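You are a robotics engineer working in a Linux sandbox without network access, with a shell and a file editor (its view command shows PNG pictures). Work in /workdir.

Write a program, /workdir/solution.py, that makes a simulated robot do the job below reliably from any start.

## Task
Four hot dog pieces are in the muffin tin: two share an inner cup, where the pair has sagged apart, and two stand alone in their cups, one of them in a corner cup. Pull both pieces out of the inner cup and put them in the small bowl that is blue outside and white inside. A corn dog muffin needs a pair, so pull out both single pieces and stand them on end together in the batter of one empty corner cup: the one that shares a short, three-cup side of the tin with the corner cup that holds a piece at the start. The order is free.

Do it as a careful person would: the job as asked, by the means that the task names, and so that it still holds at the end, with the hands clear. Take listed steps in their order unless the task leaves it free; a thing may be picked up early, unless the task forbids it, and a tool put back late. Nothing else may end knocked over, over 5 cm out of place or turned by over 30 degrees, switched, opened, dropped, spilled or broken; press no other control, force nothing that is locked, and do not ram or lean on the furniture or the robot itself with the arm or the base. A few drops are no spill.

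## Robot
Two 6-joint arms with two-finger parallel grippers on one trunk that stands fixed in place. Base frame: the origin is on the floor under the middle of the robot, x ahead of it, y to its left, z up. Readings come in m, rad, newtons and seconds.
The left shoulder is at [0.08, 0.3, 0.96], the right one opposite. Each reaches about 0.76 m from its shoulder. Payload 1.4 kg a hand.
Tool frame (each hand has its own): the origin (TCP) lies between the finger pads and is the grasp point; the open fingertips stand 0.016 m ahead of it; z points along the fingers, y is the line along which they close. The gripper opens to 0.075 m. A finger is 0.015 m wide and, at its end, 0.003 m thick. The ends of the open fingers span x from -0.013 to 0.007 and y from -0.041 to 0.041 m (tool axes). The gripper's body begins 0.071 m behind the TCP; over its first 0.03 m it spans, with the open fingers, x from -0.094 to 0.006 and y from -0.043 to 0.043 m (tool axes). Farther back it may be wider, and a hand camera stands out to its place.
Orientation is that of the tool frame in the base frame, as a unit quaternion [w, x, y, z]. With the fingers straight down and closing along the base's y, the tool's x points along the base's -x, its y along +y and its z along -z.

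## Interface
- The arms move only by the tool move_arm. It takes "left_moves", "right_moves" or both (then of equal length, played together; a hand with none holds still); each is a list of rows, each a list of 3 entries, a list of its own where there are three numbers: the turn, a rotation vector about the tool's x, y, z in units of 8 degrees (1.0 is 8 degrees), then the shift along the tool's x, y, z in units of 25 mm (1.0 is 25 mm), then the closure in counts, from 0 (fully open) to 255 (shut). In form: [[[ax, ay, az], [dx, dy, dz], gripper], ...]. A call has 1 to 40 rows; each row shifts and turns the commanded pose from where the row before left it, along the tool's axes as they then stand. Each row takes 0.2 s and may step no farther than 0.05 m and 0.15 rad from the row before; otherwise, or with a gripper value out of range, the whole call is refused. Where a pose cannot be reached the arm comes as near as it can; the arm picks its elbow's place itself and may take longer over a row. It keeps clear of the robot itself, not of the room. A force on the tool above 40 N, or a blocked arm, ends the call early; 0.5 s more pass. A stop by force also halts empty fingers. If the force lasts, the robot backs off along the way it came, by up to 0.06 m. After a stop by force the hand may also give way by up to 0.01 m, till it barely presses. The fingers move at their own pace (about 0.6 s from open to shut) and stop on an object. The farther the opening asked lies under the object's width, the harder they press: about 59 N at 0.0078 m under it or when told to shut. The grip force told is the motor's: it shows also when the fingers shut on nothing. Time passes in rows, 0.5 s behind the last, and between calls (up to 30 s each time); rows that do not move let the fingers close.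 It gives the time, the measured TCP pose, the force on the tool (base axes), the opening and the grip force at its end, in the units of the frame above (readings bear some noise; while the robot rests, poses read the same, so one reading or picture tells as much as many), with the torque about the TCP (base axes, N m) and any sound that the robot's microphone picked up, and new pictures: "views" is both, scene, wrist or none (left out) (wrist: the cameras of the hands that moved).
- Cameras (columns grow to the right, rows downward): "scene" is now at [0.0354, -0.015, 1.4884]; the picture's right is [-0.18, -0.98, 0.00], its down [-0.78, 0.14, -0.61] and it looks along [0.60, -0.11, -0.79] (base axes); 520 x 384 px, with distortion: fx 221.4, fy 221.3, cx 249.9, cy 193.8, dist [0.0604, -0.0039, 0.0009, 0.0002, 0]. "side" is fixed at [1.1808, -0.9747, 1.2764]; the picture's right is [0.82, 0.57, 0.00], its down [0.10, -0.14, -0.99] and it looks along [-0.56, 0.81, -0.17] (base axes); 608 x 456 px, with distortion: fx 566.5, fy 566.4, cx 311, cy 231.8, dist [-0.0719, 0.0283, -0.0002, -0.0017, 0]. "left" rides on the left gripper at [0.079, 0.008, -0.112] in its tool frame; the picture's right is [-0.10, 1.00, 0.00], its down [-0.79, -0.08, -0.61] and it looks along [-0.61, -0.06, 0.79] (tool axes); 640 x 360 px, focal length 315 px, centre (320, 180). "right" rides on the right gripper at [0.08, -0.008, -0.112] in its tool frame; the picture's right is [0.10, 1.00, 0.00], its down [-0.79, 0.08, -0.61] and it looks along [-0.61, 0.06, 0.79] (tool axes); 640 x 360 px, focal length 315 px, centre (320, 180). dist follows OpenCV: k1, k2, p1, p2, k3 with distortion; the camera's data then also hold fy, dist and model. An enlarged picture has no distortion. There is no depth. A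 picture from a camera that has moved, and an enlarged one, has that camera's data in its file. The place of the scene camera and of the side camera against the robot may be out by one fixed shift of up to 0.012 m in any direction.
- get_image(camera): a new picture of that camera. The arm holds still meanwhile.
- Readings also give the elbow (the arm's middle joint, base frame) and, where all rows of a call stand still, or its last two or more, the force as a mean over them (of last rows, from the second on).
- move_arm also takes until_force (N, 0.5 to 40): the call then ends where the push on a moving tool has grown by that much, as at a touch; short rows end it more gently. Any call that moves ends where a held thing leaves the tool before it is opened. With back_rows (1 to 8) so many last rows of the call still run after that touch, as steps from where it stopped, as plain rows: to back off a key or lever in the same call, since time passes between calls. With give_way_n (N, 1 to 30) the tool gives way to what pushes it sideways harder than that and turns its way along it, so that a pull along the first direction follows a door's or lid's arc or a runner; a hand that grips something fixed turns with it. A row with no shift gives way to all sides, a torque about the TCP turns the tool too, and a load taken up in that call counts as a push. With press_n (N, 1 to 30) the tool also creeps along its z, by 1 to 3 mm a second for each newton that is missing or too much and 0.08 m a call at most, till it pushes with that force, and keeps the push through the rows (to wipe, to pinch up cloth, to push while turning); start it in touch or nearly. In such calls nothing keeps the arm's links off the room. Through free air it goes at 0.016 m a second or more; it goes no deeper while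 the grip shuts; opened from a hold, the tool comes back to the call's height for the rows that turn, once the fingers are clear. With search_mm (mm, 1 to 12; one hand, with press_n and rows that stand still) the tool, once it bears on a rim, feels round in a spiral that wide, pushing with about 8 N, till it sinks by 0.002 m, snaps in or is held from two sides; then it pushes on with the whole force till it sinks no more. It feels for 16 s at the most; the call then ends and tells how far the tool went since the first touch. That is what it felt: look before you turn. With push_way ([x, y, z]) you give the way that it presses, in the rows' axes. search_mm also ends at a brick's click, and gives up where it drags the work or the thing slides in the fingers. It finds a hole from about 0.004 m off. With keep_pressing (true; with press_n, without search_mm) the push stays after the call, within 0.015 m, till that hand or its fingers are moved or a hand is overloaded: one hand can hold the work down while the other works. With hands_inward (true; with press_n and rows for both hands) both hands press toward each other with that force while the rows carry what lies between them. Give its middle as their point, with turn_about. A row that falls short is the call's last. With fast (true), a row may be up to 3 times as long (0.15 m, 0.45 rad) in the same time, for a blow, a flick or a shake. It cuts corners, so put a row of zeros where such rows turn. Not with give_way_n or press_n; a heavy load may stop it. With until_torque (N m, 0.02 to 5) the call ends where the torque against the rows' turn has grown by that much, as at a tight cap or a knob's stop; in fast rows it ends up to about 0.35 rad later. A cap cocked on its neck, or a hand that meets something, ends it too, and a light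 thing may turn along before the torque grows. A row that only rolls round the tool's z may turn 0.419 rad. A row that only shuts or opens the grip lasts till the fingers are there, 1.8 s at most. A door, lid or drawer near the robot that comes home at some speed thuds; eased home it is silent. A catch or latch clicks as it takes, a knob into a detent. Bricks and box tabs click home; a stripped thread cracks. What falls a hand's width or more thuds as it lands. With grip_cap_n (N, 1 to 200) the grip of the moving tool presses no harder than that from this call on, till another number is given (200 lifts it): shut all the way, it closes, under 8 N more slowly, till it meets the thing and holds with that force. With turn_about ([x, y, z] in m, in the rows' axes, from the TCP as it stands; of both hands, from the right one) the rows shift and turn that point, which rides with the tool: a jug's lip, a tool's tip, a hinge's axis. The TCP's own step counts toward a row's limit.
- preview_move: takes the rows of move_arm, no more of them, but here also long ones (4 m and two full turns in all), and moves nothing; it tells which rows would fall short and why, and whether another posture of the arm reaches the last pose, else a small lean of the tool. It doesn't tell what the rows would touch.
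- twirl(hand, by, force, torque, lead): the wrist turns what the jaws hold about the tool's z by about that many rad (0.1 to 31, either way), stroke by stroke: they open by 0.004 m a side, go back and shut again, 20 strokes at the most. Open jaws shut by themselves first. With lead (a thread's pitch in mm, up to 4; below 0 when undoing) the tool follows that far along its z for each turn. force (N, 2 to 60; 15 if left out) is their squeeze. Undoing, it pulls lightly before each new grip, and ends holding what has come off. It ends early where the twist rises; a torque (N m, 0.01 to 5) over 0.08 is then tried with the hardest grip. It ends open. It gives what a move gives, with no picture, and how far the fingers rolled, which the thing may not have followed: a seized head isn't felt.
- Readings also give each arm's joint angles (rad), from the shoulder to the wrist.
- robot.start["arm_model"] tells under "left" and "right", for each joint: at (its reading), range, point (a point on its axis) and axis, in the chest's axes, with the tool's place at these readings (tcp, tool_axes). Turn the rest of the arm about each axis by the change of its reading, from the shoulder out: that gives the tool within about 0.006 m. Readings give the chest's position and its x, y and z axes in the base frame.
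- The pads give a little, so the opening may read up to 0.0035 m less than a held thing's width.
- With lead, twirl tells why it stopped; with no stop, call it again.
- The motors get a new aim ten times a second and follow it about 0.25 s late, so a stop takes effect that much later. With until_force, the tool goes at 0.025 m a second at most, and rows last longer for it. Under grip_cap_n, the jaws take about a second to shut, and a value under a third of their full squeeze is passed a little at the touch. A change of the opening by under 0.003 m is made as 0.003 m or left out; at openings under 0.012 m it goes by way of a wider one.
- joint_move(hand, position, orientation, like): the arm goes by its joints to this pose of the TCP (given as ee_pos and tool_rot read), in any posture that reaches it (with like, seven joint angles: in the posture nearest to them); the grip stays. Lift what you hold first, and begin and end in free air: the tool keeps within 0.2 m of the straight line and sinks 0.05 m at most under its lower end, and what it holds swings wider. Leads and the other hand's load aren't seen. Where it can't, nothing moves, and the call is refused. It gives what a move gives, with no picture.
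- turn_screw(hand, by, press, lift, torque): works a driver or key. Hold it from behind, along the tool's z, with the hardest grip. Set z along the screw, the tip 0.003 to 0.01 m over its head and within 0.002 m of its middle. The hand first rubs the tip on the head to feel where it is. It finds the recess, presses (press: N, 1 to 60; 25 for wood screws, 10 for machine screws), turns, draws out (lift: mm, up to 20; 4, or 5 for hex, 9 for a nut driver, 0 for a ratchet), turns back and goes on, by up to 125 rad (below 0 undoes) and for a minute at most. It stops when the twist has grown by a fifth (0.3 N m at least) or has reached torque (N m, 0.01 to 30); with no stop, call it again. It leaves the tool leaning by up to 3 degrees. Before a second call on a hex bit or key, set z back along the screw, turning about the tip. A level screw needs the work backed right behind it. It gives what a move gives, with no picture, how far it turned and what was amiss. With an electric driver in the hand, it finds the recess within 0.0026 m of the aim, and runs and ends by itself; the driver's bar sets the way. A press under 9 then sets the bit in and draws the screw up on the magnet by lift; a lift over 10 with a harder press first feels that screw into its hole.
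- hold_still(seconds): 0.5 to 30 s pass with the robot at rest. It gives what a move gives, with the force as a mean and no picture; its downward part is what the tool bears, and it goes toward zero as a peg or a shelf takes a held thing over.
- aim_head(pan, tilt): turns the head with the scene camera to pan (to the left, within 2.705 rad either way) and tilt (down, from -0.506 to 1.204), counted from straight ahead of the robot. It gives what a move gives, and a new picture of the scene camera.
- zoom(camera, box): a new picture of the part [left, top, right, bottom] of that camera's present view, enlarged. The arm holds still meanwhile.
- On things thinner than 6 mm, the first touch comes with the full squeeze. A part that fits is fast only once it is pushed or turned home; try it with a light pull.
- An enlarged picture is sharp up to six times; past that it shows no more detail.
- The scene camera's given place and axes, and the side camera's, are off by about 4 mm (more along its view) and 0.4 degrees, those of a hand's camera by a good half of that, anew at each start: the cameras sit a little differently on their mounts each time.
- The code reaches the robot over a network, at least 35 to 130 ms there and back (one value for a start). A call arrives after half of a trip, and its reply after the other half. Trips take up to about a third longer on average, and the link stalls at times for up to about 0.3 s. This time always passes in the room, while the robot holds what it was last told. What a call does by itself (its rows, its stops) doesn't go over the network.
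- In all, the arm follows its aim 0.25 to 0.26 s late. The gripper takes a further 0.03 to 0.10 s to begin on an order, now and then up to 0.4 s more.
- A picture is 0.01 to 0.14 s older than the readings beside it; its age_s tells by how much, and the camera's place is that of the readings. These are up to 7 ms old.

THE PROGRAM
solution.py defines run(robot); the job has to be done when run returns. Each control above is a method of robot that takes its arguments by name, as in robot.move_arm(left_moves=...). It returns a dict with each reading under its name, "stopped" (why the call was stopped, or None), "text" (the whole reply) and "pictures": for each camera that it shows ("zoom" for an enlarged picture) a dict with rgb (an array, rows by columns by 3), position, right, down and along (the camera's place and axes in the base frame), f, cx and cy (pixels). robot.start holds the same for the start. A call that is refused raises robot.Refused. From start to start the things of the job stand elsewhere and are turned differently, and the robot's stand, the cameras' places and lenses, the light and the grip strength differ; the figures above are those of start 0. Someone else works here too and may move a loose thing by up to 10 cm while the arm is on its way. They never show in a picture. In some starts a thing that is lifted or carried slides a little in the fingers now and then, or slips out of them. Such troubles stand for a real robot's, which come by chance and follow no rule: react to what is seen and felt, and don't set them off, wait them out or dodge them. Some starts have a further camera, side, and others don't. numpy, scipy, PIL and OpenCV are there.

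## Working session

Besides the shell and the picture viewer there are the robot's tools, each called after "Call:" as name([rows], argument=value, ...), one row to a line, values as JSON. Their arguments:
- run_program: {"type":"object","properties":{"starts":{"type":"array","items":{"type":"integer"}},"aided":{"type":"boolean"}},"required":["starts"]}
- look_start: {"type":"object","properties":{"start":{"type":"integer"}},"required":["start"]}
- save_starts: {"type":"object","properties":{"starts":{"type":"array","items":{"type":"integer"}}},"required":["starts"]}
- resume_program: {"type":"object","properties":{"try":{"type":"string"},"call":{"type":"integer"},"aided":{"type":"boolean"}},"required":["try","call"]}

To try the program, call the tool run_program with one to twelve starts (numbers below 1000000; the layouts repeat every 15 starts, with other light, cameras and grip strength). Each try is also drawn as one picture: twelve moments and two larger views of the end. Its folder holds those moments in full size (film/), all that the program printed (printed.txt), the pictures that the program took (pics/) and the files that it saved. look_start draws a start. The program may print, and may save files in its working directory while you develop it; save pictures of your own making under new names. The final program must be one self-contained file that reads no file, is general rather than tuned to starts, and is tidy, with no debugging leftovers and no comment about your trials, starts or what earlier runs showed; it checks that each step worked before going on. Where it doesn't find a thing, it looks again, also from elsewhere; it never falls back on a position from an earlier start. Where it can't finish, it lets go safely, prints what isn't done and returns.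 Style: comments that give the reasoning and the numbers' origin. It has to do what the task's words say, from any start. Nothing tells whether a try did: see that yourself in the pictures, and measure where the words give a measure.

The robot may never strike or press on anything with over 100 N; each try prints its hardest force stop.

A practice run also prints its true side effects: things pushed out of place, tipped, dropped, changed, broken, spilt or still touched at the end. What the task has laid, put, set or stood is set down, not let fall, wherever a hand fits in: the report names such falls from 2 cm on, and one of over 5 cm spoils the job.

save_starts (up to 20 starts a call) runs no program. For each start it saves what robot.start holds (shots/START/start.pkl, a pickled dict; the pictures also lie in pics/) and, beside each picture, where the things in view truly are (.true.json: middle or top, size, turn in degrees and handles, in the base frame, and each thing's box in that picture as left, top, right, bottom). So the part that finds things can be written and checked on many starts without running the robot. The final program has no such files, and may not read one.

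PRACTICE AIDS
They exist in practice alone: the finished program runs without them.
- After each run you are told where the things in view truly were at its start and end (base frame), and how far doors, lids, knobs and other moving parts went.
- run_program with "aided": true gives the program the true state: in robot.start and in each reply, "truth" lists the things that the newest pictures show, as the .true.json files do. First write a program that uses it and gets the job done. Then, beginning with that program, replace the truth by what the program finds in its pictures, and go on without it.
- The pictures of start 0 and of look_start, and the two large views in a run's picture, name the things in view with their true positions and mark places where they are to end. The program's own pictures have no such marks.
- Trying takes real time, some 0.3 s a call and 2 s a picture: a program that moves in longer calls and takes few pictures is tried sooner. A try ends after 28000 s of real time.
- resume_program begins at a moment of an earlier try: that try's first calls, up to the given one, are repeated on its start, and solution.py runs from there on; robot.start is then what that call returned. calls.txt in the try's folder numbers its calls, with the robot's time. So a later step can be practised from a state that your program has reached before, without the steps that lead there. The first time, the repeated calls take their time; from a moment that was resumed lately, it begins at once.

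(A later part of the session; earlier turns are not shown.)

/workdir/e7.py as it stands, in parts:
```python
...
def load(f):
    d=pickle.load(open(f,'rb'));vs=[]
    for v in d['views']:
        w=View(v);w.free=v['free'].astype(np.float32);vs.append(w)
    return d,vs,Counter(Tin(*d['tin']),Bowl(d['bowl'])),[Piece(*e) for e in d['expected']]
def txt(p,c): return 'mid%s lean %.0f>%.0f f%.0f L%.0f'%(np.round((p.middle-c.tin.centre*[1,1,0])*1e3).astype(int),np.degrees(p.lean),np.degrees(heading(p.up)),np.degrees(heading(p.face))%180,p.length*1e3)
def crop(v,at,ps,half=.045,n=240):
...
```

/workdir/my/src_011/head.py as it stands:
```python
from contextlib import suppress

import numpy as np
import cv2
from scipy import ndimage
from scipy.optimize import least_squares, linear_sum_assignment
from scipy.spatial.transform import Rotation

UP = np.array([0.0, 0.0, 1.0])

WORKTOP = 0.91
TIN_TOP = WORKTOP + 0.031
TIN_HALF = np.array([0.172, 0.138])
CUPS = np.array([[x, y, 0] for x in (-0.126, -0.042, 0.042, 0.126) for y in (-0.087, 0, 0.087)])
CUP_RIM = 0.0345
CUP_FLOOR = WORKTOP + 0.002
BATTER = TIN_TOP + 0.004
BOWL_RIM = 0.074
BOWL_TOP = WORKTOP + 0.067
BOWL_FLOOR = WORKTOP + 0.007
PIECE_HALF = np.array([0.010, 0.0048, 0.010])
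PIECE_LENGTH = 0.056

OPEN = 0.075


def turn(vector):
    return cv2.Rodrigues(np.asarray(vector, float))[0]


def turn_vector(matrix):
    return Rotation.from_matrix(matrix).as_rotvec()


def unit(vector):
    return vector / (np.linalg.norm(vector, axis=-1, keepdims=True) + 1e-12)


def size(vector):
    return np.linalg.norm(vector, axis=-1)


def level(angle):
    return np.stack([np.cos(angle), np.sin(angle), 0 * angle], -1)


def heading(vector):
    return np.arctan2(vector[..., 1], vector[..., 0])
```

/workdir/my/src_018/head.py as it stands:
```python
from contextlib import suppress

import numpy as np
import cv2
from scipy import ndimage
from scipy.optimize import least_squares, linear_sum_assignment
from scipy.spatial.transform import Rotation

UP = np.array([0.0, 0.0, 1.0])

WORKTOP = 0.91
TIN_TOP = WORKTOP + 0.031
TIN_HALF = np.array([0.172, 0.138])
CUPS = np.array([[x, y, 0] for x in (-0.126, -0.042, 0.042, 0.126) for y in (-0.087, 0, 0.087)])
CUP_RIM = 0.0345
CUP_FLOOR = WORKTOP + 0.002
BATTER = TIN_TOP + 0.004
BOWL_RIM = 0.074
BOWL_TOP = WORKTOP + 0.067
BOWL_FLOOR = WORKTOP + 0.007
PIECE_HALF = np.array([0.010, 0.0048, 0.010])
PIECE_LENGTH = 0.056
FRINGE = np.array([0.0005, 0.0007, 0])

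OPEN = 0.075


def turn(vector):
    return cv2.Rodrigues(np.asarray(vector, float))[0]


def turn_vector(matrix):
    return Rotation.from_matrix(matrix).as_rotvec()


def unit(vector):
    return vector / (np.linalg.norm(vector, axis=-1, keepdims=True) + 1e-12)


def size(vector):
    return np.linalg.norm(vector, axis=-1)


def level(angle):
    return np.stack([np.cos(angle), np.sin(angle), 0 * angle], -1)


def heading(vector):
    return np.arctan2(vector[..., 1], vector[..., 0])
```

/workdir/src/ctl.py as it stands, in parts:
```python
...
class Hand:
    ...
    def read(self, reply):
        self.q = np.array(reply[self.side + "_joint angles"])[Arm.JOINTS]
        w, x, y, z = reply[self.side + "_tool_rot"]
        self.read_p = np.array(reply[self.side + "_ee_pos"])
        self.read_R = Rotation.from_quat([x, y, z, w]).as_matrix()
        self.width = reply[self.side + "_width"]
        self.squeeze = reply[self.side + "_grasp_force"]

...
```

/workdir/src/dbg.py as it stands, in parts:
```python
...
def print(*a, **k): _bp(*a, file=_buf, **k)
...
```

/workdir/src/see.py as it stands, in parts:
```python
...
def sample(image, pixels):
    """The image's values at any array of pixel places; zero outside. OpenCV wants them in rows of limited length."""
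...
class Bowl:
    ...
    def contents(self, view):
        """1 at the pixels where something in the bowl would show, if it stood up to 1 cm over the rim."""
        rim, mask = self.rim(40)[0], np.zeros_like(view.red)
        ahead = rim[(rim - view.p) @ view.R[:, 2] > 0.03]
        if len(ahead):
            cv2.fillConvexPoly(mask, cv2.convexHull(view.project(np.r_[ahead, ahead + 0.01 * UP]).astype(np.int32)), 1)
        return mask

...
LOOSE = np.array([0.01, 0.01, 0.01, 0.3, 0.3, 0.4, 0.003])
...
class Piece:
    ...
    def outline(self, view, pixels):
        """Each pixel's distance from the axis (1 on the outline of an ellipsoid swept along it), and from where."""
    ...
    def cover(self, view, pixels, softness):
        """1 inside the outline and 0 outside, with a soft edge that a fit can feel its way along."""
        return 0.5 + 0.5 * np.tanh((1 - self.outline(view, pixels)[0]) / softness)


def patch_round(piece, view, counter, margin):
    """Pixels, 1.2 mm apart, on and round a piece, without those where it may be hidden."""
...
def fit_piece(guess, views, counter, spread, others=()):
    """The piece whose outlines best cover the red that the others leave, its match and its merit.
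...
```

```bash
cd /workdir && cat src/job.py src/dbg.py
```

```text
# ---------------------------------------------------------------------------------------------------------------------
# Planning: every pose is the cheapest of a fan of headings and tilts. A cost term is (deviation / what is harmless)
# squared, so sums under about 4 are comfortable; a pose that collides or is out of reach costs infinity.
# ---------------------------------------------------------------------------------------------------------------------

TILTS = np.radians(np.arange(10, 66, 2.5))          # the arms reach the counter only with the fingers tilted forward
SWINGS = np.radians(np.arange(-52.5, 53, 7.5))      # headings, either side of the line from the shoulder
FINGER_POINTS = 64                                  # the first so many of hand_points lie on the fingers


def pad_point(depth):
    """The point on the middle line of the wedge-shaped pads so far from their tip (tool frame)."""
    return np.array([0.004, 0, 0.016]) - depth * np.array([0.37, 0, 0.93])


def hand_points(width):
    """Balls that stand for the gripper (tool frame). The camera hangs under a tilted hand and often comes lowest.

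    Their radii grow with the distance from the fingertips, for the 3 degrees that the hand may be turned wrong.
    """
    back = np.array([0, 0.006, 0.013, 0.022, 0.033, 0.046, 0.06, 0.078])
    fingers = [np.c_[x, side * (width / 2 + thickness), TIP[2] - back] for side in (1, -1)
               for x in (TIP[0] + 0 * back, 0.001 - 0.9 * back) for thickness in (0 * back, 0.003 + 0.27 * back)]
    body = [[0.006, y, z] for y in (-0.043, -0.02, 0, 0.02, 0.043) for z in (-0.071, -0.1, -0.13)]
    stalk = [[x, 0, -0.118] for x in (0.025, 0.045, 0.065)]
    camera = [[0.083, y, -0.118] for y in (-0.018, 0, 0.018)]
    points = np.concatenate(fingers + [body, stalk, camera])
    radii = 0.001 + 0.05 * size((points - TIP)[:, ::2])
    radii[-len(camera):] += 0.014
    return points, radii


def off_line(a, b):
    """The angle between two lines with these headings."""
    return np.abs((a - b + np.pi / 2) % np.pi - np.pi / 2)


def beyond(value, allowed, scale):
    """Cost of what a value has over the allowed."""
    return (np.maximum(value - allowed, 0) / scale) ** 2


def cheapest(cost, p, R):
    return cost.min(), p[cost.argmin()], R[cost.argmin()]


class Grasp:
    """A hand's pose and opening round a piece; across means by its edges instead of its faces."""

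    def __init__(self, hand, piece, p, R, opening, across=False):
        self.hand, self.piece, self.p, self.R, self.opening, self.across = hand, piece, p, R, opening, across

    def held(self):
        """The piece in the tool frame once the fingers have shut, which squares it to them and centres it."""
        piece = self.piece
        depth = piece.length if piece.lean < SLANTED else 0.01      # it turns about its foot, or about the grip
        pivot, up = (piece.at(depth) - self.p) @ self.R * [1, 0, 1], unit(piece.up @ self.R * [1, 0, 1])
        return Piece(pivot + depth * up, up, np.cross(up, CLOSING) if self.across else CLOSING, piece.length)


class Planner:
    """What is known of the counter, and the poses for moving its pieces. A cup of None stands for the bowl."""

    def __init__(self, hands, counter):
        self.hands, self.counter = hands, counter
        self.pieces = {}                    # by name, those that are not in the bowl
        self.pair, self.singles = [], []    # their names
        self.goal = None                    # the corner cup that the singles go to
        self.in_bowl = {}                   # by name, where they were set down in the bowl, from its middle
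        self.fell_short = []                # hand and cup of routes that proved out of reach on the way

    def others(self, *names):
        return [piece for name, piece in self.pieces.items() if name not in names]

    def cup_of(self, piece):
        return self.counter.tin.cup_at(piece.at(0.7 * piece.length))

    @staticmethod
    def reach_cost(hand, p, R):
        """A nearly straight elbow leaves no reserve for corrections."""
        q, miss = hand.joints_for(p, R)
        elbow = q[:, Arm.ELBOW]
        return np.where((miss < 0.001) & (elbow > 0.56), beyond(-elbow, -0.85, 0.2), np.inf)

    def pose_cost(self, cost, hand, p, R, width, pieces):
        """Adds collisions and reach for the poses worth the work. All but the fingers should keep 15 mm clear."""
        cost = np.where(cost < 60, cost, np.inf)
        live = np.isfinite(cost)
        points, radii = hand_points(width)
        points = p[live, None] + points @ R[live].transpose(0, 2, 1)
        gaps = np.min([self.counter.clearance(points)] + [piece.distance(points) for piece in pieces], 0) - radii
        cost[live] += np.where(gaps.min(1) > -0.001, beyond(-gaps[:, FINGER_POINTS:].min(1), -0.015, 0.01), np.inf)
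        live = np.isfinite(cost)
        if live.any():
            cost[live] += self.reach_cost(hand, p[live], R[live])
        return cost

    def headroom(self, p, R, width):
        """How far the fingers could still go down from each pose."""
        points = p[:, None] + hand_points(width)[0][:FINGER_POINTS] @ R.transpose(0, 2, 1)
        return (points[..., 2] - self.counter.height(points)).min(1)

    def grasps(self, hand, piece, others, across, slack):
        """The best grasp for each tilt, 1 cm under the piece's top, the open fingers slack wider than it."""
        yaw, tilt = grid(heading(piece.top - hand.shoulder) + SWINGS, TILTS)
        R, point = tool_axes(yaw, tilt), piece.at(0.01)
        closing = R[:, :, 1]
        sideways, forward = closing @ piece.up, level(yaw) @ piece.up

        # The fingers turn a piece square from up to some 45 degrees. By its edges it can twist out, so that costs more
        # than handing it on through a cup.
        by_edges, by_faces = np.abs(closing @ piece.axes[:, :2]).T
        skew = np.arctan2(by_faces, by_edges) if across else np.arctan2(by_edges, by_faces)
        cost = (skew / 0.5) ** 2 + (skew / 0.8) ** 8 + ((tilt - 0.6) / 0.5) ** 2 + 4 * across + 0.024 / slack - 1
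        opening = slack + (0.02 if across else 0.01)
        if piece.lean < SLANTED:
            # The hand is centred over the foot and opened wider, so that closing rights a piece that leans sideways.
            # If it also leans forward, it would slide off the finger.
            shift = np.clip(sideways * (piece.length - 0.015), -(OPEN - opening) / 2, (OPEN - opening) / 2)
            cost += (sideways * forward / 0.15) ** 2
        else:
            shift = np.zeros(len(R))
            cost += (sideways / 0.35) ** 2 + (sideways / 0.6) ** 8
        widest = abs(shift[cost.argmin()])
        opening, shift = opening + 2 * widest, np.clip(shift, -widest, widest)

        # The piece goes as deep between the pads as the ground allows; for one that lies flat, the tips nearly touch.
        margin = 0.003 if point[2] - self.counter.height(point) > 0.012 else 0.0005
        p, depths = np.zeros((len(R), 3)), np.zeros(len(R))
        for depth in (0.004, 0.006, 0.008, 0.01, 0.012, 0.014):
            there = point - shift[:, None] * closing - R @ pad_point(depth)
            fits = (self.headroom(there, R, opening) > margin) | (depths == 0)
            p[fits], depths[fits] = there[fits], depth
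        lift = np.maximum(margin - self.headroom(p, R, opening), 0)
        p += lift[:, None] * UP
        cost += ((0.014 - depths) / 0.012) ** 2 + (lift / 0.002) ** 2

        cost = self.pose_cost(cost, hand, p, R, opening, others)
        best = cost.reshape(len(TILTS), -1).argmin(1) + len(SWINGS) * np.arange(len(TILTS))
        return [(cost[k], Grasp(hand, piece, p[k], R[k], opening, across)) for k in best if np.isfinite(cost[k])]

    def stand_pose(self, hand, name, held, cup):
        """Cost and pose for standing a held piece on a cup's floor: batter holds only what is deep and upright.

        A piece taken up lying may not come upright at any tilt. It is then leant on the rim, to be taken anew.
        """
        centre = self.counter.tin.cups[cup]
        mates = [piece for piece in self.others(name) if self.cup_of(piece) == cup]
        plumb = np.arctan2(-held.up[0], -held.up[2]) % (2 * np.pi)      # the tilt that makes it upright
        tilts = np.r_[plumb + np.radians([0, -4, 4, -8, 8]), TILTS[np.abs(TILTS - plumb) > 0.17]]
        yaw, tilt = grid(heading(centre - hand.shoulder) + SWINGS, tilts)
        R, side, lean = tool_axes(yaw, tilt), level(yaw + np.pi / 2), np.abs(tilt - plumb)
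        cost = np.minimum((lean / 0.06) ** 2, 8 + 20 * lean) + (off_line(yaw, self.counter.tin.yaw) / 1.2) ** 2
        cost[lean > (0.25 if mates else LYING)] = np.inf
        # The depth is good to about 3 mm. Too deep is harmless, for the piece then slides in the light grip.
        foot = np.tile(np.r_[centre[:2], CUP_FLOOR - 0.003], (len(R), 1))
        if mates:
            # Face to face, with 1 cm between them for a finger to open in, and within the cup's floor.
            mate = mates[0].at(0.012)
            apart = 0.0105 + mates[0].half_width(side) + held.half_width(CLOSING)
            foot[:, :2] = (mate - side * (apart * np.sign(side @ (mate - centre)))[:, None])[:, :2]
            cost += np.minimum((off_line(yaw + np.pi / 2, heading(mates[0].face)) / 0.25) ** 2, 3)
            cost += beyond(size((foot - centre)[:, :2]), 0.016, 0.003)
        else:
            leaning = lean > 0.2
            if cup == self.goal and name in self.singles:
                foot[~leaning] += 0.01 * side[~leaning]     # leaves room for the second
            # A leaning piece is set where it just touches the rim, or else with its foot off the floor.
            lean, half = np.clip(lean, 0.2, LYING), held.half_width(np.cross(held.up, CLOSING))
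            offset = np.clip(CUP_RIM - half / np.cos(lean) - (TIN_TOP - CUP_FLOOR) * np.tan(lean), -0.01, 0.012)
            over_rim = TIN_TOP + half / np.sin(lean) - (CUP_RIM - offset) / np.tan(lean)
            foot[leaning] += (offset[:, None] * unit(R @ held.up * [1, 1, 0]))[leaning]
            foot[leaning, 2] = np.maximum(over_rim, CUP_FLOOR)[leaning]
        p, opening = foot - R @ held.foot, 2 * held.half_width(CLOSING) + 0.006
        p[:, 2] += np.maximum(0.001 - self.headroom(p, R, opening), 0)
        strangers = [piece for piece in self.others(name) if piece not in mates]
        return cheapest(self.pose_cost(cost, hand, p, R, opening, strangers), p, R)

    def bowl_pose(self, hand, name, held):
        """Cost and pose for setting a held piece down 3 mm over the bowl's floor, beside what is already there."""
        bowl = self.counter.bowl
        yaw, tilt, back, aside = grid(heading(bowl.centre - hand.shoulder) + SWINGS[1::2], TILTS[::2],
                                      [0, 0.02], [-0.015, 0.015])
        R, opening = tool_axes(yaw, tilt), 2 * held.half_width(CLOSING) + 0.015
        up = R @ held.up
        spot = bowl.centre - back[:, None] * level(yaw) + aside[:, None] * level(yaw + np.pi / 2)
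        p = spot - R @ held.at(0.75 * held.length)
        axis = p[:, None] + held.at(np.linspace(0, held.length, 5)) @ R.transpose(0, 2, 1)
        p[:, 2] -= (axis[..., 2] - bowl.floor(axis)).min(1) - 0.003 - 0.004 * size(up[:, :2])
        fall = np.maximum(0.006 - self.headroom(p, R, opening), 0)
        p[:, 2] += fall
        # Best is a piece that leans 20 degrees toward the hand: the camera then clears the rim.
        cost = np.minimum(size(up + 0.35 * level(yaw) - UP) / 0.5, 1.5) ** 2 + back / 0.02 + (fall / 0.008) ** 2
        for offset in self.in_bowl.values():
            cost += beyond(-size((spot - bowl.centre - offset)[:, :2]), -0.02, 0.01)
        return cheapest(self.pose_cost(cost, hand, p, R, opening, self.others(name)), p, R)

    def placing(self, hand, name, held, cup):
        return self.bowl_pose(hand, name, held) if cup is None else self.stand_pose(hand, name, held, cup)

    def route(self, name, piece, cup):
        """The grasp, by either hand, that costs least together with setting the piece down; and that cost."""
        ends = [piece, piece.reversed()] if piece.lean > LYING else [piece]
        grasps = [option for hand in self.hands for end in ends for across in (False, True) for slack in (0.024, 0.012)
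                  for option in self.grasps(hand, end, self.others(name), across, slack)]
        best, tried = (np.inf, None), set()
        for cost, grasp in sorted(grasps, key=lambda option: option[0]):
            held = grasp.held()
            kind = grasp.hand, round(np.arctan2(held.up[0], held.up[2]) / 0.04)     # held alike, set down alike
            if cost < best[0] and kind not in tried:
                tried.add(kind)
                total = cost + self.placing(grasp.hand, name, held, cup)[0]
                total += 5 * self.fell_short.count((grasp.hand, cup))
                if total < best[0]:
                    best = total, grasp
        return best

    def free_cups(self, name):
        """Cups with no other piece in or on them, those first that both arms reach best."""
        cups = self.counter.tin.cups
        free = [k for k, cup in enumerate(cups) if all(piece.distance(cup) > CUP_RIM for piece in self.others(name))]
        return sorted(free, key=lambda k: max(size(cups[k] - hand.shoulder) for hand in self.hands))

    def plan(self, name):
        """The next grasp for a piece, or None, and the cup to take it to.

        Where no hand reaches both ends well, it is stood in a free cup on the way, for the other hand to take on.
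        """
        piece, target = self.pieces[name], self.goal if name in self.singles else None
        best = *self.route(name, piece, target), target
        for cup in self.free_cups(name)[:3]:
            if best[0] > 4 and cup != target:
                top = np.r_[self.counter.tin.cups[cup][:2], CUP_FLOOR + piece.length]
                onward = 2 + self.route(name, Piece(top, UP, CLOSING, piece.length), target)[0]
                if onward < best[0]:
                    cost, grasp = self.route(name, piece, cup)
                    if cost + onward < best[0]:
                        best = cost + onward, grasp, cup
        return best[1:]

    def press_plan(self):
        """A grasp round both singles, with the fingertips just over the tin, or None."""
        a, b = (self.pieces[name] for name in self.singles)
        between, middle = (a.at(0.012) - b.at(0.012)) * [1, 1, 0], (a.at(0.012) + b.at(0.012)) / 2
        facing = heading(a.face + b.face * np.sign(a.face @ b.face))
        opening = min(size(between) + a.half_width(unit(between)) + b.half_width(unit(between)) + 0.024, OPEN)
        plans = []
        for hand in self.hands:
            yaw, tilt = grid(heading(middle - hand.shoulder) + SWINGS, TILTS)
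            R = tool_axes(yaw, tilt)
            p = middle - R @ pad_point(0.014)
            p[:, 2] = TIN_TOP + 0.004 - (R @ TIP)[:, 2]
            cost = (level(yaw) @ between / 0.004) ** 2 + ((tilt - 0.6) / 0.5) ** 2
            cost += (off_line(yaw + np.pi / 2, facing) / 0.6) ** 2
            plans.append((*cheapest(self.pose_cost(cost, hand, p, R, opening, []), p, R), hand))
        cost, p, R, hand = min(plans, key=lambda plan: plan[0])
        return Grasp(hand, None, p, R, opening) if np.isfinite(cost) else None


# ---- dev only ----
import time as _time, pickle as _pickle, traceback as _tb
import io as _io, builtins as _b, copy as _copy
FAULT = False
_buf = _io.StringIO(); _bp = _b.print
def print(*a, **k): _bp(*a, file=_buf, **k)
np.set_printoptions(suppress=True, precision=3, linewidth=220)
_S = dict(tin=None, last={}, n=0, t=0, truth={}, dumps=0, carries=0)
def _ang(R): return '%.0f/%.0f' % (np.degrees(heading(R[:, 1])) - 90, np.degrees(np.arccos(-R[2, 2])))
def _v(x): return '[%s]' % ' '.join('%.0f' % c for c in np.asarray(x) * 1e3)
def _rel(J, x): return _v(x - J.counter.tin.centre * [1, 1, 0])
def _pc(J, p): return 'mid%s lean %.0f>%.0f f%.0f L%.0f' % (_rel(J, p.middle), np.degrees(p.lean), np.degrees(heading(p.up)), np.degrees(heading(p.face)) % 180, p.length * 1e3)
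_K = {'up': 'A', 'sa': 'B', 'si': 'C', 'ot': 'D'}
class _Proxy:
    def __init__(s, r): s._r = r; s.start = r.start; s.Refused = r.Refused; s._see(r.start)
    def _see(s, rep):
        for o in rep.get('truth') or []:
            if o['name'] == 'muffin tin': _S['tin'] = np.array(o['centre']) * [1, 1, 0]
        for o in rep.get('truth') or []:
            if o['name'] in ('hot dog piece', 'muffin tin', 'cereal bowl') and _S['tin'] is not None:
                k = {.058: 'A', .049: 'B', .055: 'C', .063: 'D'}.get(round(max(o['size']), 3), str(o['size'])) if o['name'][0] == 'h' else o['name'][:3]
                c = np.array(o['centre']) - (_S['tin'] if len(k) == 1 else 0); v = np.r_[c * 1e3, o.get('tilt', 0) / 2]
                _S['truth'][k] = (c, o.get('yaw'), o.get('tilt'), o.get('foot_top_z'))
                if k not in _S['last'] or np.abs(_S['last'][k] - v).max() > 2.1:
                    if k == 'cer' and k in _S['last']: print('   !! bowl moved at call', _S['n'], rep.get('left_ee_pos'), rep.get('right_ee_pos'))
                    _S['last'][k] = v; print('      >', k, _v(c), 'y', o.get('yaw'), 't', o.get('tilt'), o.get('foot_top_z'))
    def __getattr__(s, n):
        f = getattr(s._r, n)
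        def g(**k):
            rep = f(**k); _S['n'] += 1; _S['t'] = rep.get('t', _S['t']); s._see(rep)
            if rep.get('stopped'): print('   !! call', _S['n'], rep['stopped'][:70])
            for key in rep:
                if 'reach' in key or 'sound' in key or 'heard' in key: print('   !! call', _S['n'], key, rep[key])
            _S['rep'] = rep
            return rep
        return g
def _wrap(cls, name, after=None, before=None):
    f = getattr(cls, name)
    def g(self, *a, **k):
        if before: before(self, *a, **k)
        r = f(self, *a, **k)
        if after: after(self, r, *a, **k)
        return r
    setattr(cls, name, g)
_obr = off_by_a_row
def off_by_a_row(view, thing, R, t):
    r = _obr(view, thing, R, t)
    if thing.repeats:
        _, _, coloured, plain, colour = thing.probes(view)
        pixels = view.project((np.array([coloured, plain]) + np.array([0 * t] + thing.repeats)[:, None, None]) @ R.T + t)
        tint, free = sample(colour, pixels), sample(view.free, pixels).min(1)
        gains = (free * (tint[:, 0] - tint[:, 1])).sum(1); usual = gains[0] / (free[0].sum() + 1); sc = (gains - 0.4 * usual * free.sum(1)) / usual / 12
        print('    row', view.rgb.shape[1], r, 'margin %.1f' % (sc[0] - sc[1:].max()), 'usual %.2f cups %.1f' % (usual, free[0].sum() / 12))
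    return r
_fr = fit_rims
def fit_rims(view, thing, pivot, spread, seed=0):
    r = _fr(view, thing, pivot, spread, seed); (R, t), q = r
    _S['fit'] = 'q%.2f d%s r%s' % (q, _v(R @ pivot + t - pivot), np.degrees(turn_vector(R)).round(1))
    if q < .5: print('    low', type(thing).__name__, 'call', _S['n'], _S['fit'])
    return r
_fp = fit_piece
def fit_piece(p, views, counter, spread, others=()):
    r = _fp(p, views, counter, spread, others)
    if spread is CLOSE or spread is IN_HAND: print('   fit', 'hand' if spread is IN_HAND else 'close', '%.2f' % r[1], 'moved', _v(r[0].middle - p.middle), _pc(_S['J'], r[0]))
    return r
_fps = find_pieces
def find_pieces(views, counter, centre, radius, expected=()):
    r = _fps(views, counter, centre, radius, expected)
    vs = [dict(rgb=v.rgb.astype(np.uint8), position=v.p, right=v.R[:, 0], down=v.R[:, 1], along=v.R[:, 2], f=v.f, cx=v.centre[0] + .5, cy=v.centre[1] + .5, free=v.free.astype(np.uint8)) for v in views]
    _S['dumps'] += 1
    _pickle.dump(dict(views=vs, tin=(counter.tin.centre, counter.tin.yaw), bowl=counter.bowl.centre, centre=centre, radius=radius, truth=dict(_S['truth']),
                      expected=[(p.top, p.up, p.face, p.length) for p in expected]), open('sv%02d.pkl' % _S['dumps'], 'wb'))
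    print(' survey %d #%d t=%.0f found %d' % (_S['dumps'], _S['n'], _S['t'], len(r)))
    return r
def _upd(s, r):
    print('  bowl', _v(s.counter.bowl.centre[:2]), 'red %.0f' % (s.bowl_red * 1e6), 'in', len(s.in_bowl))
    for n, p in s.pieces.items():
        tr = _S['truth'].get(_K[n[:2]]); note = ''
        if tr:
            e = size(p.middle - s.counter.tin.centre * [1, 1, 0] - tr[0]); note = 'e%.0f dt%.0f' % (e * 1e3, np.degrees(p.lean) - min(tr[2], 180 - tr[2]))
            if e > .009: note += ' !! EST OFF'
        print('     ', _K[n[:2]], _pc(s, p), note)
    if all(map(s.stands, s.singles)): print('   gap %.1f' % (s.gap() * 1e3))
_wrap(Job, 'update', _upd)
_wrap(Job, '__init__', lambda s, r, robot: _S.update(J=s))
_wrap(Hand, 'register', lambda s, r, v, th, sp, *a: sp is not FIRST_FIT and print('   reg', s.side[0], type(th).__name__, r, _S['fit'], 'shift', _v(s.shift)))
_wrap(Hand, 'lower', lambda s, r, p, R: print('   at#%d' % _S['n'], _rel(_S['J'], p), _ang(R), 'err', _v(s.p - p), 'q4 %.2f' % s.q[2]))
_wrap(Hand, 'jaws', lambda s, r, *w: (w[-1] < .012 or s.squeeze > 2) and print('     jaws #%d %.1f -> %.1f F %.1f' % (_S['n'], w[-1] * 1e3, s.width * 1e3, s.squeeze)))
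_wrap(Hand, 'pinch', lambda s, r, a: print('   grip w %.1f F %.1f' % (s.width * 1e3, s.squeeze)))
_wrap(Job, 'pick', before=lambda s, n, g, cup: print('PICK #%d' % _S['n'], g.hand.side, _K[n[:2]], '->', cup, _rel(s, g.p), _ang(g.R), 'open %.0f' % (g.opening * 1e3), 'across' * g.across))
_wrap(Job, 'put', before=lambda s: print('PUT #%d' % _S['n'], 'w %.1f F %.1f' % (s.load[1].hand.width * 1e3, s.load[1].hand.squeeze)))
_wrap(Job, 'press_together', before=lambda s: print('PRESS #%d' % _S['n']))
_follow = Hand.follow
def _faulty(self, path, ways=0):
    J = _S.get('J')
    if FAULT == "drop" and J and J.load and J.load[1].hand is self:
        if 'plan' not in _S:
            rng = np.random.default_rng(int(np.asarray(J.robot.start['pictures']['scene']['rgb']).sum()))
            _S['plan'] = dict(piece=rng.choice(list('ABCCDD')), call=rng.choice([0, 1, 2, 2, 2, 2, 3, 4]), share=rng.uniform(.2, 1), seen=0)
            print('   !! fault plan', _S['plan'])
        f = _S['plan']
        if f['piece'] == _K[J.load[0][:2]] and (f['piece'] in 'CD' or J.load[3] is None):
            f['seen'] += 1
            if f['seen'] - 1 == f['call']:
                _follow(self, path[:int(len(path) * f['share']) + 1], ways)
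                c = self.closure; self.jaws(.025); self.jaws(OPEN * (1 - c / 255))
                raise Setback('INJECTED drop at ' + _rel(J, self.p))
    _follow(self, path, ways)
Hand.follow = _faulty
def _stale(J, when):
    if FAULT != 'move': return
    if 'mv' not in _S:
        rng = np.random.default_rng(int(np.asarray(J.robot.start['pictures']['scene']['rgb']).sum()))
        _S['rng'] = rng; _S['mv'] = dict(bowl=rng.integers(1, 3), pick=rng.integers(1, 5), put=rng.integers(1, 3))
    _S['mv'][when] -= 1
    if _S['mv'][when]: return
    rng = _S['rng']; d = rng.choice([.025, .045, .07, .085, .085, .1]) * level(rng.choice([0, 1, 2, 3]) * np.pi / 2 + rng.normal() * .25)
    print('   !! STALE', when, _v(d))
    if when == 'bowl': J.counter.bowl = Bowl(J.counter.bowl.centre + d); return
    old = J.counter.tin; tin = Tin(old.centre + d, old.yaw + rng.choice([0, .1, -.1])); R = tin.axes @ old.axes.T; t = tin.centre - R @ old.centre
    J.counter.tin = tin
    for n in J.pieces: J.pieces[n] = J.pieces[n].displaced(R, t)
    for v in set(J.views.values()): v.displace(R, t)
_wrap(Job, 'update', lambda s, r: s.todo() and _stale(s, 'pick'))
_wrap(Job, 'put', before=lambda s: _stale(s, 'bowl') if s.load[3] is None else s.load[0] in s.singles and _stale(s, 'put'))
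_run = run
def run(robot):
    t0 = _time.process_time()
    try: _run(_Proxy(robot))
    except Exception: _tb.print_exc(file=_buf)
    print('END calls', _S['n'], 't', _S['t'], 'cpu %.0f' % (_time.process_time() - t0), *['%s%s t%s' % (k, _v(v[0]), v[2]) for k, v in sorted(_S['truth'].items()) if k in 'CD'])
    open('log.txt', 'w').write(_buf.getvalue())
    _bp(*[l[:150] for l in _buf.getvalue().split('\n') if l.startswith(('Setback', 'Not done', 'END', 'Trace', '   !! bowl')) or 'Error' in l][-7:], sep='\n')
```

```bash
cd /workdir && ls runs | tail -14; grep -vE "    row|reg |^  bowl" runs/024_start109/log.txt | cut -c1-130 | tail -110
```

```text
023_start27
023_start29
024_start105
024_start106
024_start107
024_start108
024_start109
024_start110
024_start111
024_start112
024_start115
024_start117
024_start118
024_start119
Setback: the other single piece is not in the fingers
 survey 7 #225 t=380 found 2
      C mid[-129 -75 940] lean 10>59 f93 L55 e1 dt-1
      D mid[-113 -25 947] lean 55>-64 f23 L63 e2 dt-0
PICK #225 right D -> 0 [-106 -44 960] 71/60 open 34 
   fit close 0.88 moved [-0 -0 -0] mid[-113 -25 947] lean 54>-64 f21 L64
   at#233 [-106 -44 960] 71/60 err [-0 0 -2] q4 1.55
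      > D [-104 -18 946] y 76.0 t 132 [0.917, 0.975]
      > A [-60 -304 923] y -33.0 t 90 [0.914, 0.932]
      > B [-86 -311 924] y 161.0 t 88 [0.917, 0.93]
      > D [-106 -19 945] y 71.0 t 127 [0.919, 0.972]
      > muf [622 51 925] y 0.0 t 0 [0.91, 0.941]
     jaws #235 8.1 -> 8.6 F 2.8
   grip w 8.6 F 3.1
      > D [-105 -19 974] y 71.0 t 127 [0.947, 1.001]
      > D [-106 -19 1038] y 71.0 t 127 [1.012, 1.065]
PUT #238 w 8.6 F 3.0
      > D [-148 -96 1037] y -6.0 t 159 [1.004, 1.07]
   fit hand 0.58 moved [3 1 3] mid[-149 -97 1043] lean 15>-176 f86 L62
      > D [-138 -99 1020] y -13.0 t 160 [0.987, 1.053]
      > D [-128 -92 967] y 1.0 t 165 [0.934, 1.0]
      > D [-130 -92 952] y 1.0 t 166 [0.919, 0.985]
      > D [-131 -93 944] y 1.0 t 166 [0.911, 0.977]
   at#248 [-141 -95 959] 2/20 err [1 0 -1] q4 0.82
 survey 8 #261 t=459 found 2
      C mid[-131 -73 941] lean 10>0 f101 L55 e1 dt-1
      D mid[-131 -89 947] lean 18>-160 f84 L63 e5 dt0
   gap 8.4
PRESS #261
   at#271 [-135 -81 962] -23/35 err [-1 0 0] q4 1.10
      > C [-131 -76 941] y -1.0 t 2 [0.913, 0.969]
 survey 9 #287 t=501 found 1
 survey 10 #294 t=521 found 1
Setback: the single piece from the corner is not to be seen
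 survey 11 #302 t=540 found 1
 survey 12 #309 t=558 found 1
Setback: the single piece from the corner is not to be seen
 survey 13 #317 t=578 found 2
      C mid[-133 -78 941] lean 10>-28 f99 L55 e3 dt6
      D mid[-127 -88 948] lean 24>-175 f89 L63 e6 dt6
PICK #317 right D -> 0 [-139 -88 969] 2/45 open 36 
   fit close 0.87 moved [0 -0 -0] mid[-127 -88 948] lean 24>-177 f89 L63
   at#325 [-139 -88 969] 2/45 err [-1 -1 0] q4 1.53
      > C [-132 -83 941] y 0.0 t 2 [0.913, 0.968]
     jaws #326 12.8 -> 16.1 F 15.1
     jaws #327 12.8 -> 16.1 F 14.9
      > D [-130 -90 943] y -2.0 t 161 [0.91, 0.976]
     jaws #328 8.1 -> 14.4 F 31.5
Setback: the fingers get no gentle hold
 survey 14 #344 t=631 found 1
 survey 15 #351 t=649 found 1
      D mid[-129 -85 947] lean 25>-157 f102 L63 e7 dt6
PICK #351 right D -> 0 [-141 -87 968] 17/48 open 38 
   fit close 0.79 moved [2 -0 0] mid[-128 -85 947] lean 25>-161 f98 L64
   at#359 [-140 -87 968] 17/48 err [1 -1 0] q4 1.67
      > C [-130 -80 940] y -6.0 t 6 [0.912, 0.968]
      > D [-135 -88 941] y -6.0 t 152 [0.908, 0.973]
      > C [-127 -80 940] y 8.0 t 9 [0.912, 0.969]
      > D [-138 -90 939] y 7.0 t 142 [0.908, 0.97]
   !! call 361 stopped in row 1 (right hand): the held thing left the tool; the comma
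     jaws #361 8.1 -> 8.4 F 0.9
      > C [-124 -80 940] y 2.0 t 17 [0.911, 0.97]
      > D [-140 -90 937] y 10.0 t 134 [0.908, 0.966]
     jaws #364 7.8 -> 8.6 F 0.1
     jaws #367 7.4 -> 7.2 F 0.0
     jaws #369 11.6 -> 11.3 F 0.0
     jaws #370 6.9 -> 6.7 F 0.1
     jaws #372 11.1 -> 10.8 F 0.0
     jaws #373 6.4 -> 7.4 F 0.1
Setback: the fingers met nothing
 survey 16 #387 t=707 found 1
      D mid[-135 -83 949] lean 80>-168 f103 L63 e15 dt34 !! EST OFF
PICK #387 right D -> 0 [-116 -79 956] 16/23 open 22 
   fit close 0.72 moved [0 -0 1] mid[-134 -83 950] lean 81>-167 f104 L64
   at#397 [-116 -79 954] 16/23 err [0 0 -0] q4 0.70
      > D [-139 -95 937] y 10.0 t 133 [0.908, 0.966]
     jaws #399 8.1 -> 7.9 F 3.0
   grip w 7.9 F 3.1
      > C [-125 -81 976] y 19.0 t 15 [0.947, 1.005]
      > C [-125 -80 1028] y 19.0 t 8 [0.999, 1.056]
PUT #402 w 7.9 F 3.3
      > C [-111 -86 1030] y 4.0 t 23 [1.001, 1.059]
   fit hand 0.72 moved [0 -1 -1] mid[-119 -88 1028] lean 58>4 f94 L64
      > C [-104 -81 1031] y 3.0 t 22 [1.002, 1.06]
      > C [-102 -81 972] y 3.0 t 22 [0.943, 1.001]
      > C [-99 -80 968] y 5.0 t 16 [0.939, 0.997]
      > C [-97 -81 968] y 3.0 t 11 [0.94, 0.997]
      > C [-102 -83 967] y 2.0 t 13 [0.938, 0.996]
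   at#413 [-99 -84 961] 2/63 err [0 2 0] q4 1.77
      > C [-122 -90 945] y 33.0 t 53 [0.92, 0.97]
      > C [-124 -96 937] y 46.0 t 76 [0.92, 0.953]
 survey 17 #426 t=780 found 1
      D mid[-133 -94 944] lean 88>-158 f107 L63 e10 dt40 !! EST OFF
PICK #426 right D -> 0 [-115 -86 956] 16/23 open 32 across
   fit close 0.96 moved [1 -1 0] mid[-133 -95 945] lean 89>-159 f108 L64
   at#434 [-115 -88 954] 16/23 err [-1 -1 -1] q4 0.77
      > D [-140 -92 937] y 8.0 t 133 [0.908, 0.966]
      > C [-127 -93 935] y 68.0 t 80 [0.92, 0.95]
      > D [-142 -88 936] y 3.0 t 135 [0.907, 0.966]
     jaws #447 8.1 -> 8.9 F 0.5
     jaws #450 7.8 -> 8.2 F 1.4
     jaws #453 7.4 -> 6.7 F 2.0
     jaws #455 11.6 -> 11.8 F 0.0
      > C [-128 -92 930] y 68.0 t 75 [0.912, 0.947]
     jaws #456 6.9 -> 6.0 F 0.1
     jaws #458 11.1 -> 11.0 F 0.0
     jaws #459 6.4 -> 6.0 F 0.1
Setback: the fingers met nothing
Not done: the single piece from the corner does not stand in the corner cup; the other single piece does not stand in the corner c
END calls 465 t 846.9 cpu 182 C[-128 -92 930] t75 D[-142 -86 936] t136
```

```bash
cd /workdir && grep -vE "    row|reg |jaws|^  bowl" runs/024_start115/log.txt | cut -c1-130 | sed -n '/fault plan/,$p' | grep -n "" | sed -n '1,140p' | cut -d: -f2- | awk '/INJECT/{f=1} f' | head -70
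```

```text
Setback: INJECTED drop at [-122 102 989]
 survey 4 #122 t=201 found 2
      C mid[-102 108 950] lean 53>17 f97 L55 e2 dt3
      D mid[-30 100 944] lean 13>149 f73 L63 e3 dt3
PICK #122 left C -> 0 [-104 112 961] -78/60 open 75 across
   fit close 0.89 moved [-1 1 0] mid[-103 109 951] lean 53>17 f95 L55
   at#136 [-105 113 964] -78/60 err [-1 -0 -1] q4 1.14
      > C [-109 115 951] y -3.0 t 39 [0.925, 0.977]
      > C [-111 116 950] y -15.0 t 44 [0.926, 0.973]
      > C [-114 118 948] y -16.0 t 50 [0.924, 0.972]
Setback: the fingers met nothing
 survey 5 #176 t=288 found 2
      C mid[-115 117 948] lean 54>88 f66 L55 e1 dt4
      D mid[-27 101 943] lean 16>158 f74 L63 e6 dt6
PICK #176 right C -> 0 [-118 110 959] -0/52 open 75 
   fit close 0.94 moved [0 0 -0] mid[-115 117 948] lean 53>88 f65 L55
   at#185 [-118 110 962] -0/52 err [0 -1 -0] q4 0.83
      > C [-130 112 944] y 11.0 t 60 [0.921, 0.967]
Setback: the fingers met nothing
 survey 6 #217 t=354 found 2
      C mid[-129 111 944] lean 62>146 f71 L55 e1 dt2
      D mid[-31 100 943] lean 13>146 f75 L63 e3 dt3
PICK #217 right C -> 0 [-148 121 957] -7/60 open 34 
   fit close 0.94 moved [-0 -1 1] mid[-129 111 945] lean 62>145 f71 L55
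   at#226 [-149 120 957] -7/60 err [1 -1 -1] q4 1.07
   grip w 9.4 F 6.8
   !! call 230 stopped in row 6 (right hand): the held thing left the tool; the comma
Setback: stopped in row 6 (right hand): the held thing left the tool; the commanded pose is now the measured one
 survey 7 #244 t=410 found 2
      C mid[-128 112 944] lean 63>164 f74 L55 e3 dt2
      D mid[-30 100 944] lean 13>151 f73 L63 e4 dt3
PICK #244 right C -> 0 [-148 111 957] 45/60 open 44 across
   fit close 0.92 moved [0 0 -1] mid[-128 112 943] lean 63>164 f74 L55
   at#252 [-148 112 957] 45/60 err [1 -1 -0] q4 1.54
      > B [-129 -292 942] y 142.0 t 0 [0.918, 0.967]
      > C [-128 112 942] y 25.0 t 55 [0.917, 0.966]
      > muf [672 -53 925] y -1.0 t 0 [0.91, 0.941]
   !! call 257 stopped in row 1 (right hand): the held thing left the tool; the comma
      > A [-132 -323 947] y 25.0 t 0 [0.918, 0.976]
      > C [-127 110 941] y 27.0 t 50 [0.915, 0.967]
      > D [-30 101 945] y -16.0 t 10 [0.912, 0.978]
   !! call 260 stopped in row 1 (right hand): the held thing left the tool; the comma
   grip w 14.2 F 3.6
PUT #263 w 17.0 F 0.0
Setback: the single piece from the corner is not in the fingers
 survey 8 #275 t=472 found 2
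      C mid[-121 110 941] lean 63>170 f90 L55 e7 dt9
      D mid[-24 102 942] lean 16>158 f73 L63 e7 dt6
PICK #275 left C -> 2 [-142 120 957] -50/60 open 44 across
   fit close 0.90 moved [-2 -1 2] mid[-123 109 943] lean 63>170 f90 L55
   at#283 [-144 119 957] -50/60 err [-0 -0 1] q4 1.81
      > C [-128 110 940] y 22.0 t 57 [0.917, 0.964]
      > C [-128 107 938] y -12.0 t 55 [0.914, 0.962]
      > C [-132 101 937] y -49.0 t 52 [0.913, 0.962]
   grip w 7.2 F 3.2
      > C [-132 101 964] y -49.0 t 51 [0.939, 0.989]
      > C [-133 99 1028] y -49.0 t 51 [1.003, 1.053]
PUT #299 w 7.2 F 2.4
      > C [-152 105 1019] y -29.0 t 22 [0.99, 1.047]
   fit hand 0.68 moved [-1 -1 -0] mid[-149 105 1019] lean 27>152 f61 L55
      > C [-142 98 1017] y -21.0 t 25 [0.988, 1.046]
      > C [-146 100 960] y -21.0 t 17 [0.931, 0.989]
      > C [-143 98 964] y -21.0 t 18 [0.935, 0.993]
      > C [-143 97 952] y -21.0 t 18 [0.923, 0.981]
      > C [-142 97 941] y -21.0 t 17 [0.912, 0.97]
      > C [-144 98 941] y -20.0 t 22 [0.912, 0.97]
   at#312 [-151 104 966] -21/25 err [0 1 2] q4 0.69
 survey 9 #325 t=559 found 2
      C mid[-140 97 938] lean 25>155 f75 L55 e5 dt3
      D mid[-23 102 942] lean 17>159 f75 L63 e7 dt7
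```

```bash
cd /workdir && cat e7.py && cat e13.py && OMP_NUM_THREADS=1 python3 e7.py runs/024_start109/sv09.pkl CD
```

```text
exec(''.join(open('src/%s.py'%n).read() for n in('head','see')))
import pickle,sys,glob,time
np.set_printoptions(suppress=True,precision=3,linewidth=200)
def load(f):
    d=pickle.load(open(f,'rb'));vs=[]
    for v in d['views']:
        w=View(v);w.free=v['free'].astype(np.float32);vs.append(w)
    return d,vs,Counter(Tin(*d['tin']),Bowl(d['bowl'])),[Piece(*e) for e in d['expected']]
def txt(p,c): return 'mid%s lean %.0f>%.0f f%.0f L%.0f'%(np.round((p.middle-c.tin.centre*[1,1,0])*1e3).astype(int),np.degrees(p.lean),np.degrees(heading(p.up)),np.degrees(heading(p.face))%180,p.length*1e3)
def crop(v,at,ps,half=.045,n=240):
    c=v.project(at);h=half*v.f/size(at-v.p)
    px=np.stack(np.meshgrid(np.linspace(c[0]-h,c[0]+h,n),np.linspace(c[1]-h,c[1]+h,n)),-1)
    im=sample(v.rgb,px).clip(0,255).astype(np.uint8);red=(sample(v.red*v.free,px)*255).astype(np.uint8);im2=np.dstack([red]*3)
    for p in ps:
        m=(p.outline(v,px.reshape(-1,2))[0]<1).reshape(n,n).astype(np.uint8)
        cs=cv2.findContours(m,cv2.RETR_LIST,cv2.CHAIN_APPROX_NONE)[0];cv2.drawContours(im2,cs,-1,(0,255,0),1)
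    o=np.vstack([im,im2])
    return o if v.R[2,1]<0 else np.vstack([im[::-1,::-1],im2[::-1,::-1]])
if __name__=='__main__':
    d,vs,c,ex=load(sys.argv[1]);ps=find_pieces(vs,c,d['centre'],d['radius'],ex)
    for p in ps: print(txt(p,c))
    print({k:(np.round(v[0]*1e3),v[1],v[2]) for k,v in d['truth'].items() if len(k)==1})
    ats=[d['truth'][k][0]+c.tin.centre*[1,1,0] for k in sys.argv[2]]
    half=float(sys.argv[3]) if len(sys.argv)>3 else .045
    cv2.imwrite('my/o.png',np.hstack([crop(v,at,ps,half) for at in ats for v in vs])[...,::-1])
exec(open('e7.py').read().split("if __name__")[0])
d,vs,c,ex=load(sys.argv[1]);t=d['truth'][sys.argv[2]];at=t[0]+c.tin.centre*[1,1,0]
pts=red_points(vs,c,d['centre'],d['radius']);pts=pts[size(pts-at)<.04];print(len(pts),(pts.mean(0)-c.tin.centre*[1,1,0])*1e3,t)
out=[]
for g in guesses_for(pts,c):
    p,m,mer=fit_piece(g,vs,c,LOOSE)
    print(txt(g,c),'->',txt(p,c),'%.2f %.0f'%(m,mer),c.tin.in_metal(p.at(np.linspace(0.006, p.length - 0.006, 6))).max().round(4))
    out.append(np.hstack([crop(v,at,[p],.05,130) for v in vs])[130:])
cv2.imwrite('my/o.png',np.vstack(out)[...,::-1])
mid[-129  -83  946] lean 25>-152 f103 L66
{'A': (array([ -60., -304.,  923.]), -33.0, 90), 'B': (array([ -86., -311.,  924.]), 161.0, 88), 'C': (array([-131.,  -77.,  941.]), -1.0, 4), 'D': (array([-130.,  -91.,  943.]), 2.0, 162)}
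```

View /workdir/my/o.png

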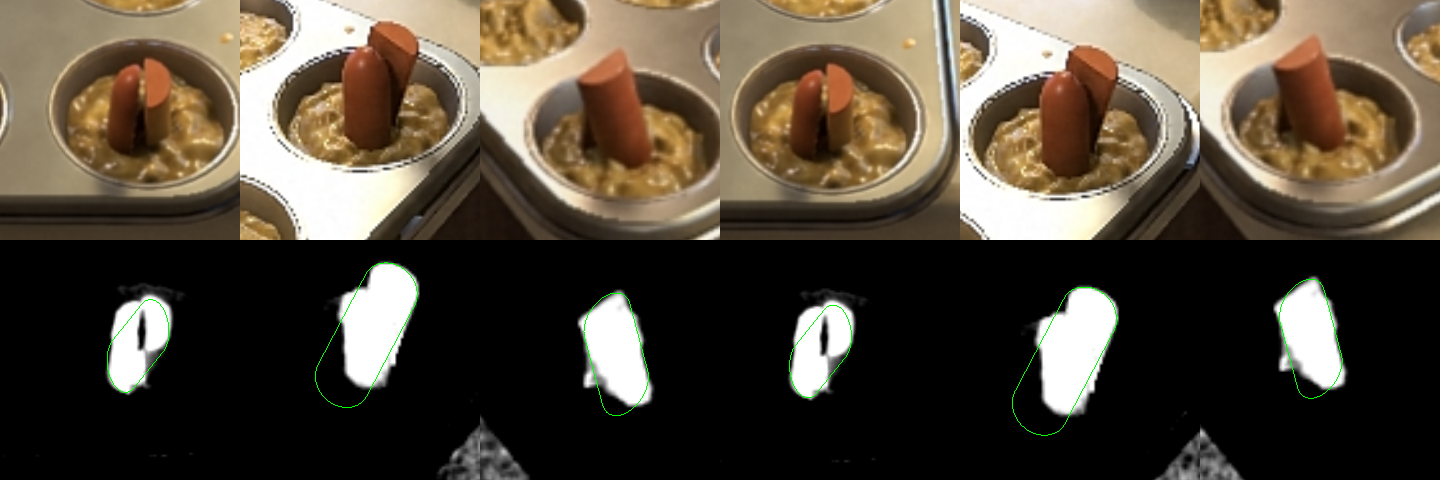

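```bash
cd /workdir && cat > e17.py <<'EOF'
exec(open('e7.py').read().split("if __name__")[0])
d,vs,c,ex=load(sys.argv[1])
for view in vs: view.free *= 1 - c.bowl.contents(view)
ps=list(ex)
for p in ps: print('exp',txt(p,c))
for k in 2*list(range(len(ps))):
    ps[k],m,mer=fit_piece(ps[k],vs,c,LOOSE,ps[:k]+ps[k+1:])
    sh=ei=0
    for v in vs:
        px=patch_round(ps[k],v,c,.006);red=sample(v.red,px);taken=np.max([np.zeros(len(px))]+[o.cover(v,px,.25) for o in ps[:k]+ps[k+1:]],0)
        ins=ps[k].outline(v,px)[0]<1;own=taken<.3
        print('   view',(red*ins)[own].sum().round(),np.maximum(red,ins)[own].sum().round(),ins.sum())
    print(k,txt(ps[k],c),'%.2f %.0f'%(m,mer))
print({k:(np.round(v[0]*1e3),v[1],v[2]) for k,v in d['truth'].items() if len(k)==1})
ats=[d['truth'][k][0]+c.tin.centre*[1,1,0] for k in sys.argv[2]]
cv2.imwrite('my/o.png',np.hstack([crop(v,at,ps,.045) for at in ats for v in vs])[...,::-1])
EOF
OMP_NUM_THREADS=1 python3 e17.py runs/024_start109/sv09.pkl C; OMP_NUM_THREADS=1 python3 e17.py runs/024_start109/sv14.pkl C; cat e14.py
```

```text
exp mid[-132  -76  941] lean 9>-23 f100 L55
exp mid[-131  -89  946] lean 14>157 f81 L63
   view 181.0 200.0 267
   view 88.0 120.0 446
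   view 5.0 7.0 272
0 mid[-133  -80  941] lean 9>-31 f106 L55 0.75 221
   view 93.0 133.0 213
   view 184.0 208.0 602
   view 171.0 195.0 481
1 mid[-131  -87  946] lean 18>-166 f88 L63 0.85 366
   view 146.0 172.0 277
   view 45.0 57.0 460
   view 3.0 5.0 255
0 mid[-134  -80  942] lean 10>-36 f110 L55 0.53 148
   view 83.0 125.0 256
   view 163.0 185.0 597
   view 189.0 213.0 478
1 mid[-130  -86  947] lean 21>-159 f89 L64 0.84 355
{'A': (array([ -60., -304.,  923.]), -33.0, 90), 'B': (array([ -86., -311.,  924.]), 161.0, 88), 'C': (array([-131.,  -77.,  941.]), -1.0, 4), 'D': (array([-130.,  -91.,  943.]), 2.0, 162)}
exp mid[-133  -79  941] lean 10>-28 f99 L55
exp mid[-127  -88  948] lean 24>-175 f89 L63
   view 75.0 89.0 232
   view 36.0 66.0 427
   view 2.0 18.0 266
0 mid[-135  -84  942] lean 10>-8 f106 L55 0.29 48
   view 51.0 72.0 250
   view 125.0 145.0 507
   view 144.0 174.0 456
1 mid[-128  -86  948] lean 29>-164 f90 L63 0.82 250
   view 31.0 45.0 231
   view 41.0 50.0 427
   view 0.0 5.0 255
0 mid[-135  -84  942] lean 11>-14 f106 L55 0.19 40
   view 43.0 62.0 252
   view 130.0 151.0 501
   view 154.0 181.0 455
1 mid[-128  -85  948] lean 31>-162 f90 L64 0.83 262
{'A': (array([ -60., -304.,  923.]), -33.0, 90), 'B': (array([ -86., -311.,  924.]), 161.0, 88), 'C': (array([-131.,  -82.,  940.]), 0.0, 3), 'D': (array([-131.,  -90.,  943.]), 1.0, 161)}
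# offline perception errors with expected; usage: e14.py seefile glob [fresh]
import sys
exec(open('e7.py').read().split("if __name__")[0].replace("open('src/%s.py'%n).read() for n in('head','see')","open(n).read() for n in('src/head.py',sys.argv[1])"))
def one(f):
    d,vs,c,ex=load(f);rows=[];msg=[]
    if not d['truth']: return rows,msg
    o=c.tin.centre*[1,1,0];cen=d['centre']
    ps=find_pieces(vs,c,cen,d['radius'],() if len(sys.argv)>3 else ex)
    if d['radius']>.2:
        want=[n for n in 'ABCD' if c.tin.outside(d['truth'][n][0]+o)<0 and d['truth'][n][0][2]>.9];ps=[p for p in ps if c.tin.outside(p.middle)<.01]
        if len(want)!=len(ps): msg.append('%s count %s %s'%(f[5:],want,[txt(p,c) for p in ps]))
    for p in ps:
        n=min('ABCD',key=lambda n:size(d['truth'][n][0]+o-p.middle));t=d['truth'][n];tl=min(t[2],180-t[2])
        fe=(np.degrees(heading(p.face))-t[1])%180-90 if tl<50 else 0
        e=size((p.middle-o-t[0])[:2])*1e3
        rows.append([tl>50,fe,np.degrees(p.lean)-tl,e])
        if abs(fe)>35 or e>8 or abs(rows[-1][2])>12: msg.append('%s %s %s | true %s %s %s'%(f[5:],n,txt(p,c),np.round(t[0]*1e3),t[1],t[2]))
    return rows,msg
rows=[];t0=time.time()
for f in sorted(sum([glob.glob(g) for g in sys.argv[2].split()],[])):
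    r,m=one(f);rows+=r
    for l in m: print(l,flush=True)
r=np.array(rows)
for k in (0,1): q=r[r[:,0]==k];print('lying' if k else 'up',len(q),'rms face,lean,xy',np.sqrt((q[:,1:]**2).mean(0)).round(1))
print('%.0fs'%(time.time()-t0))
```

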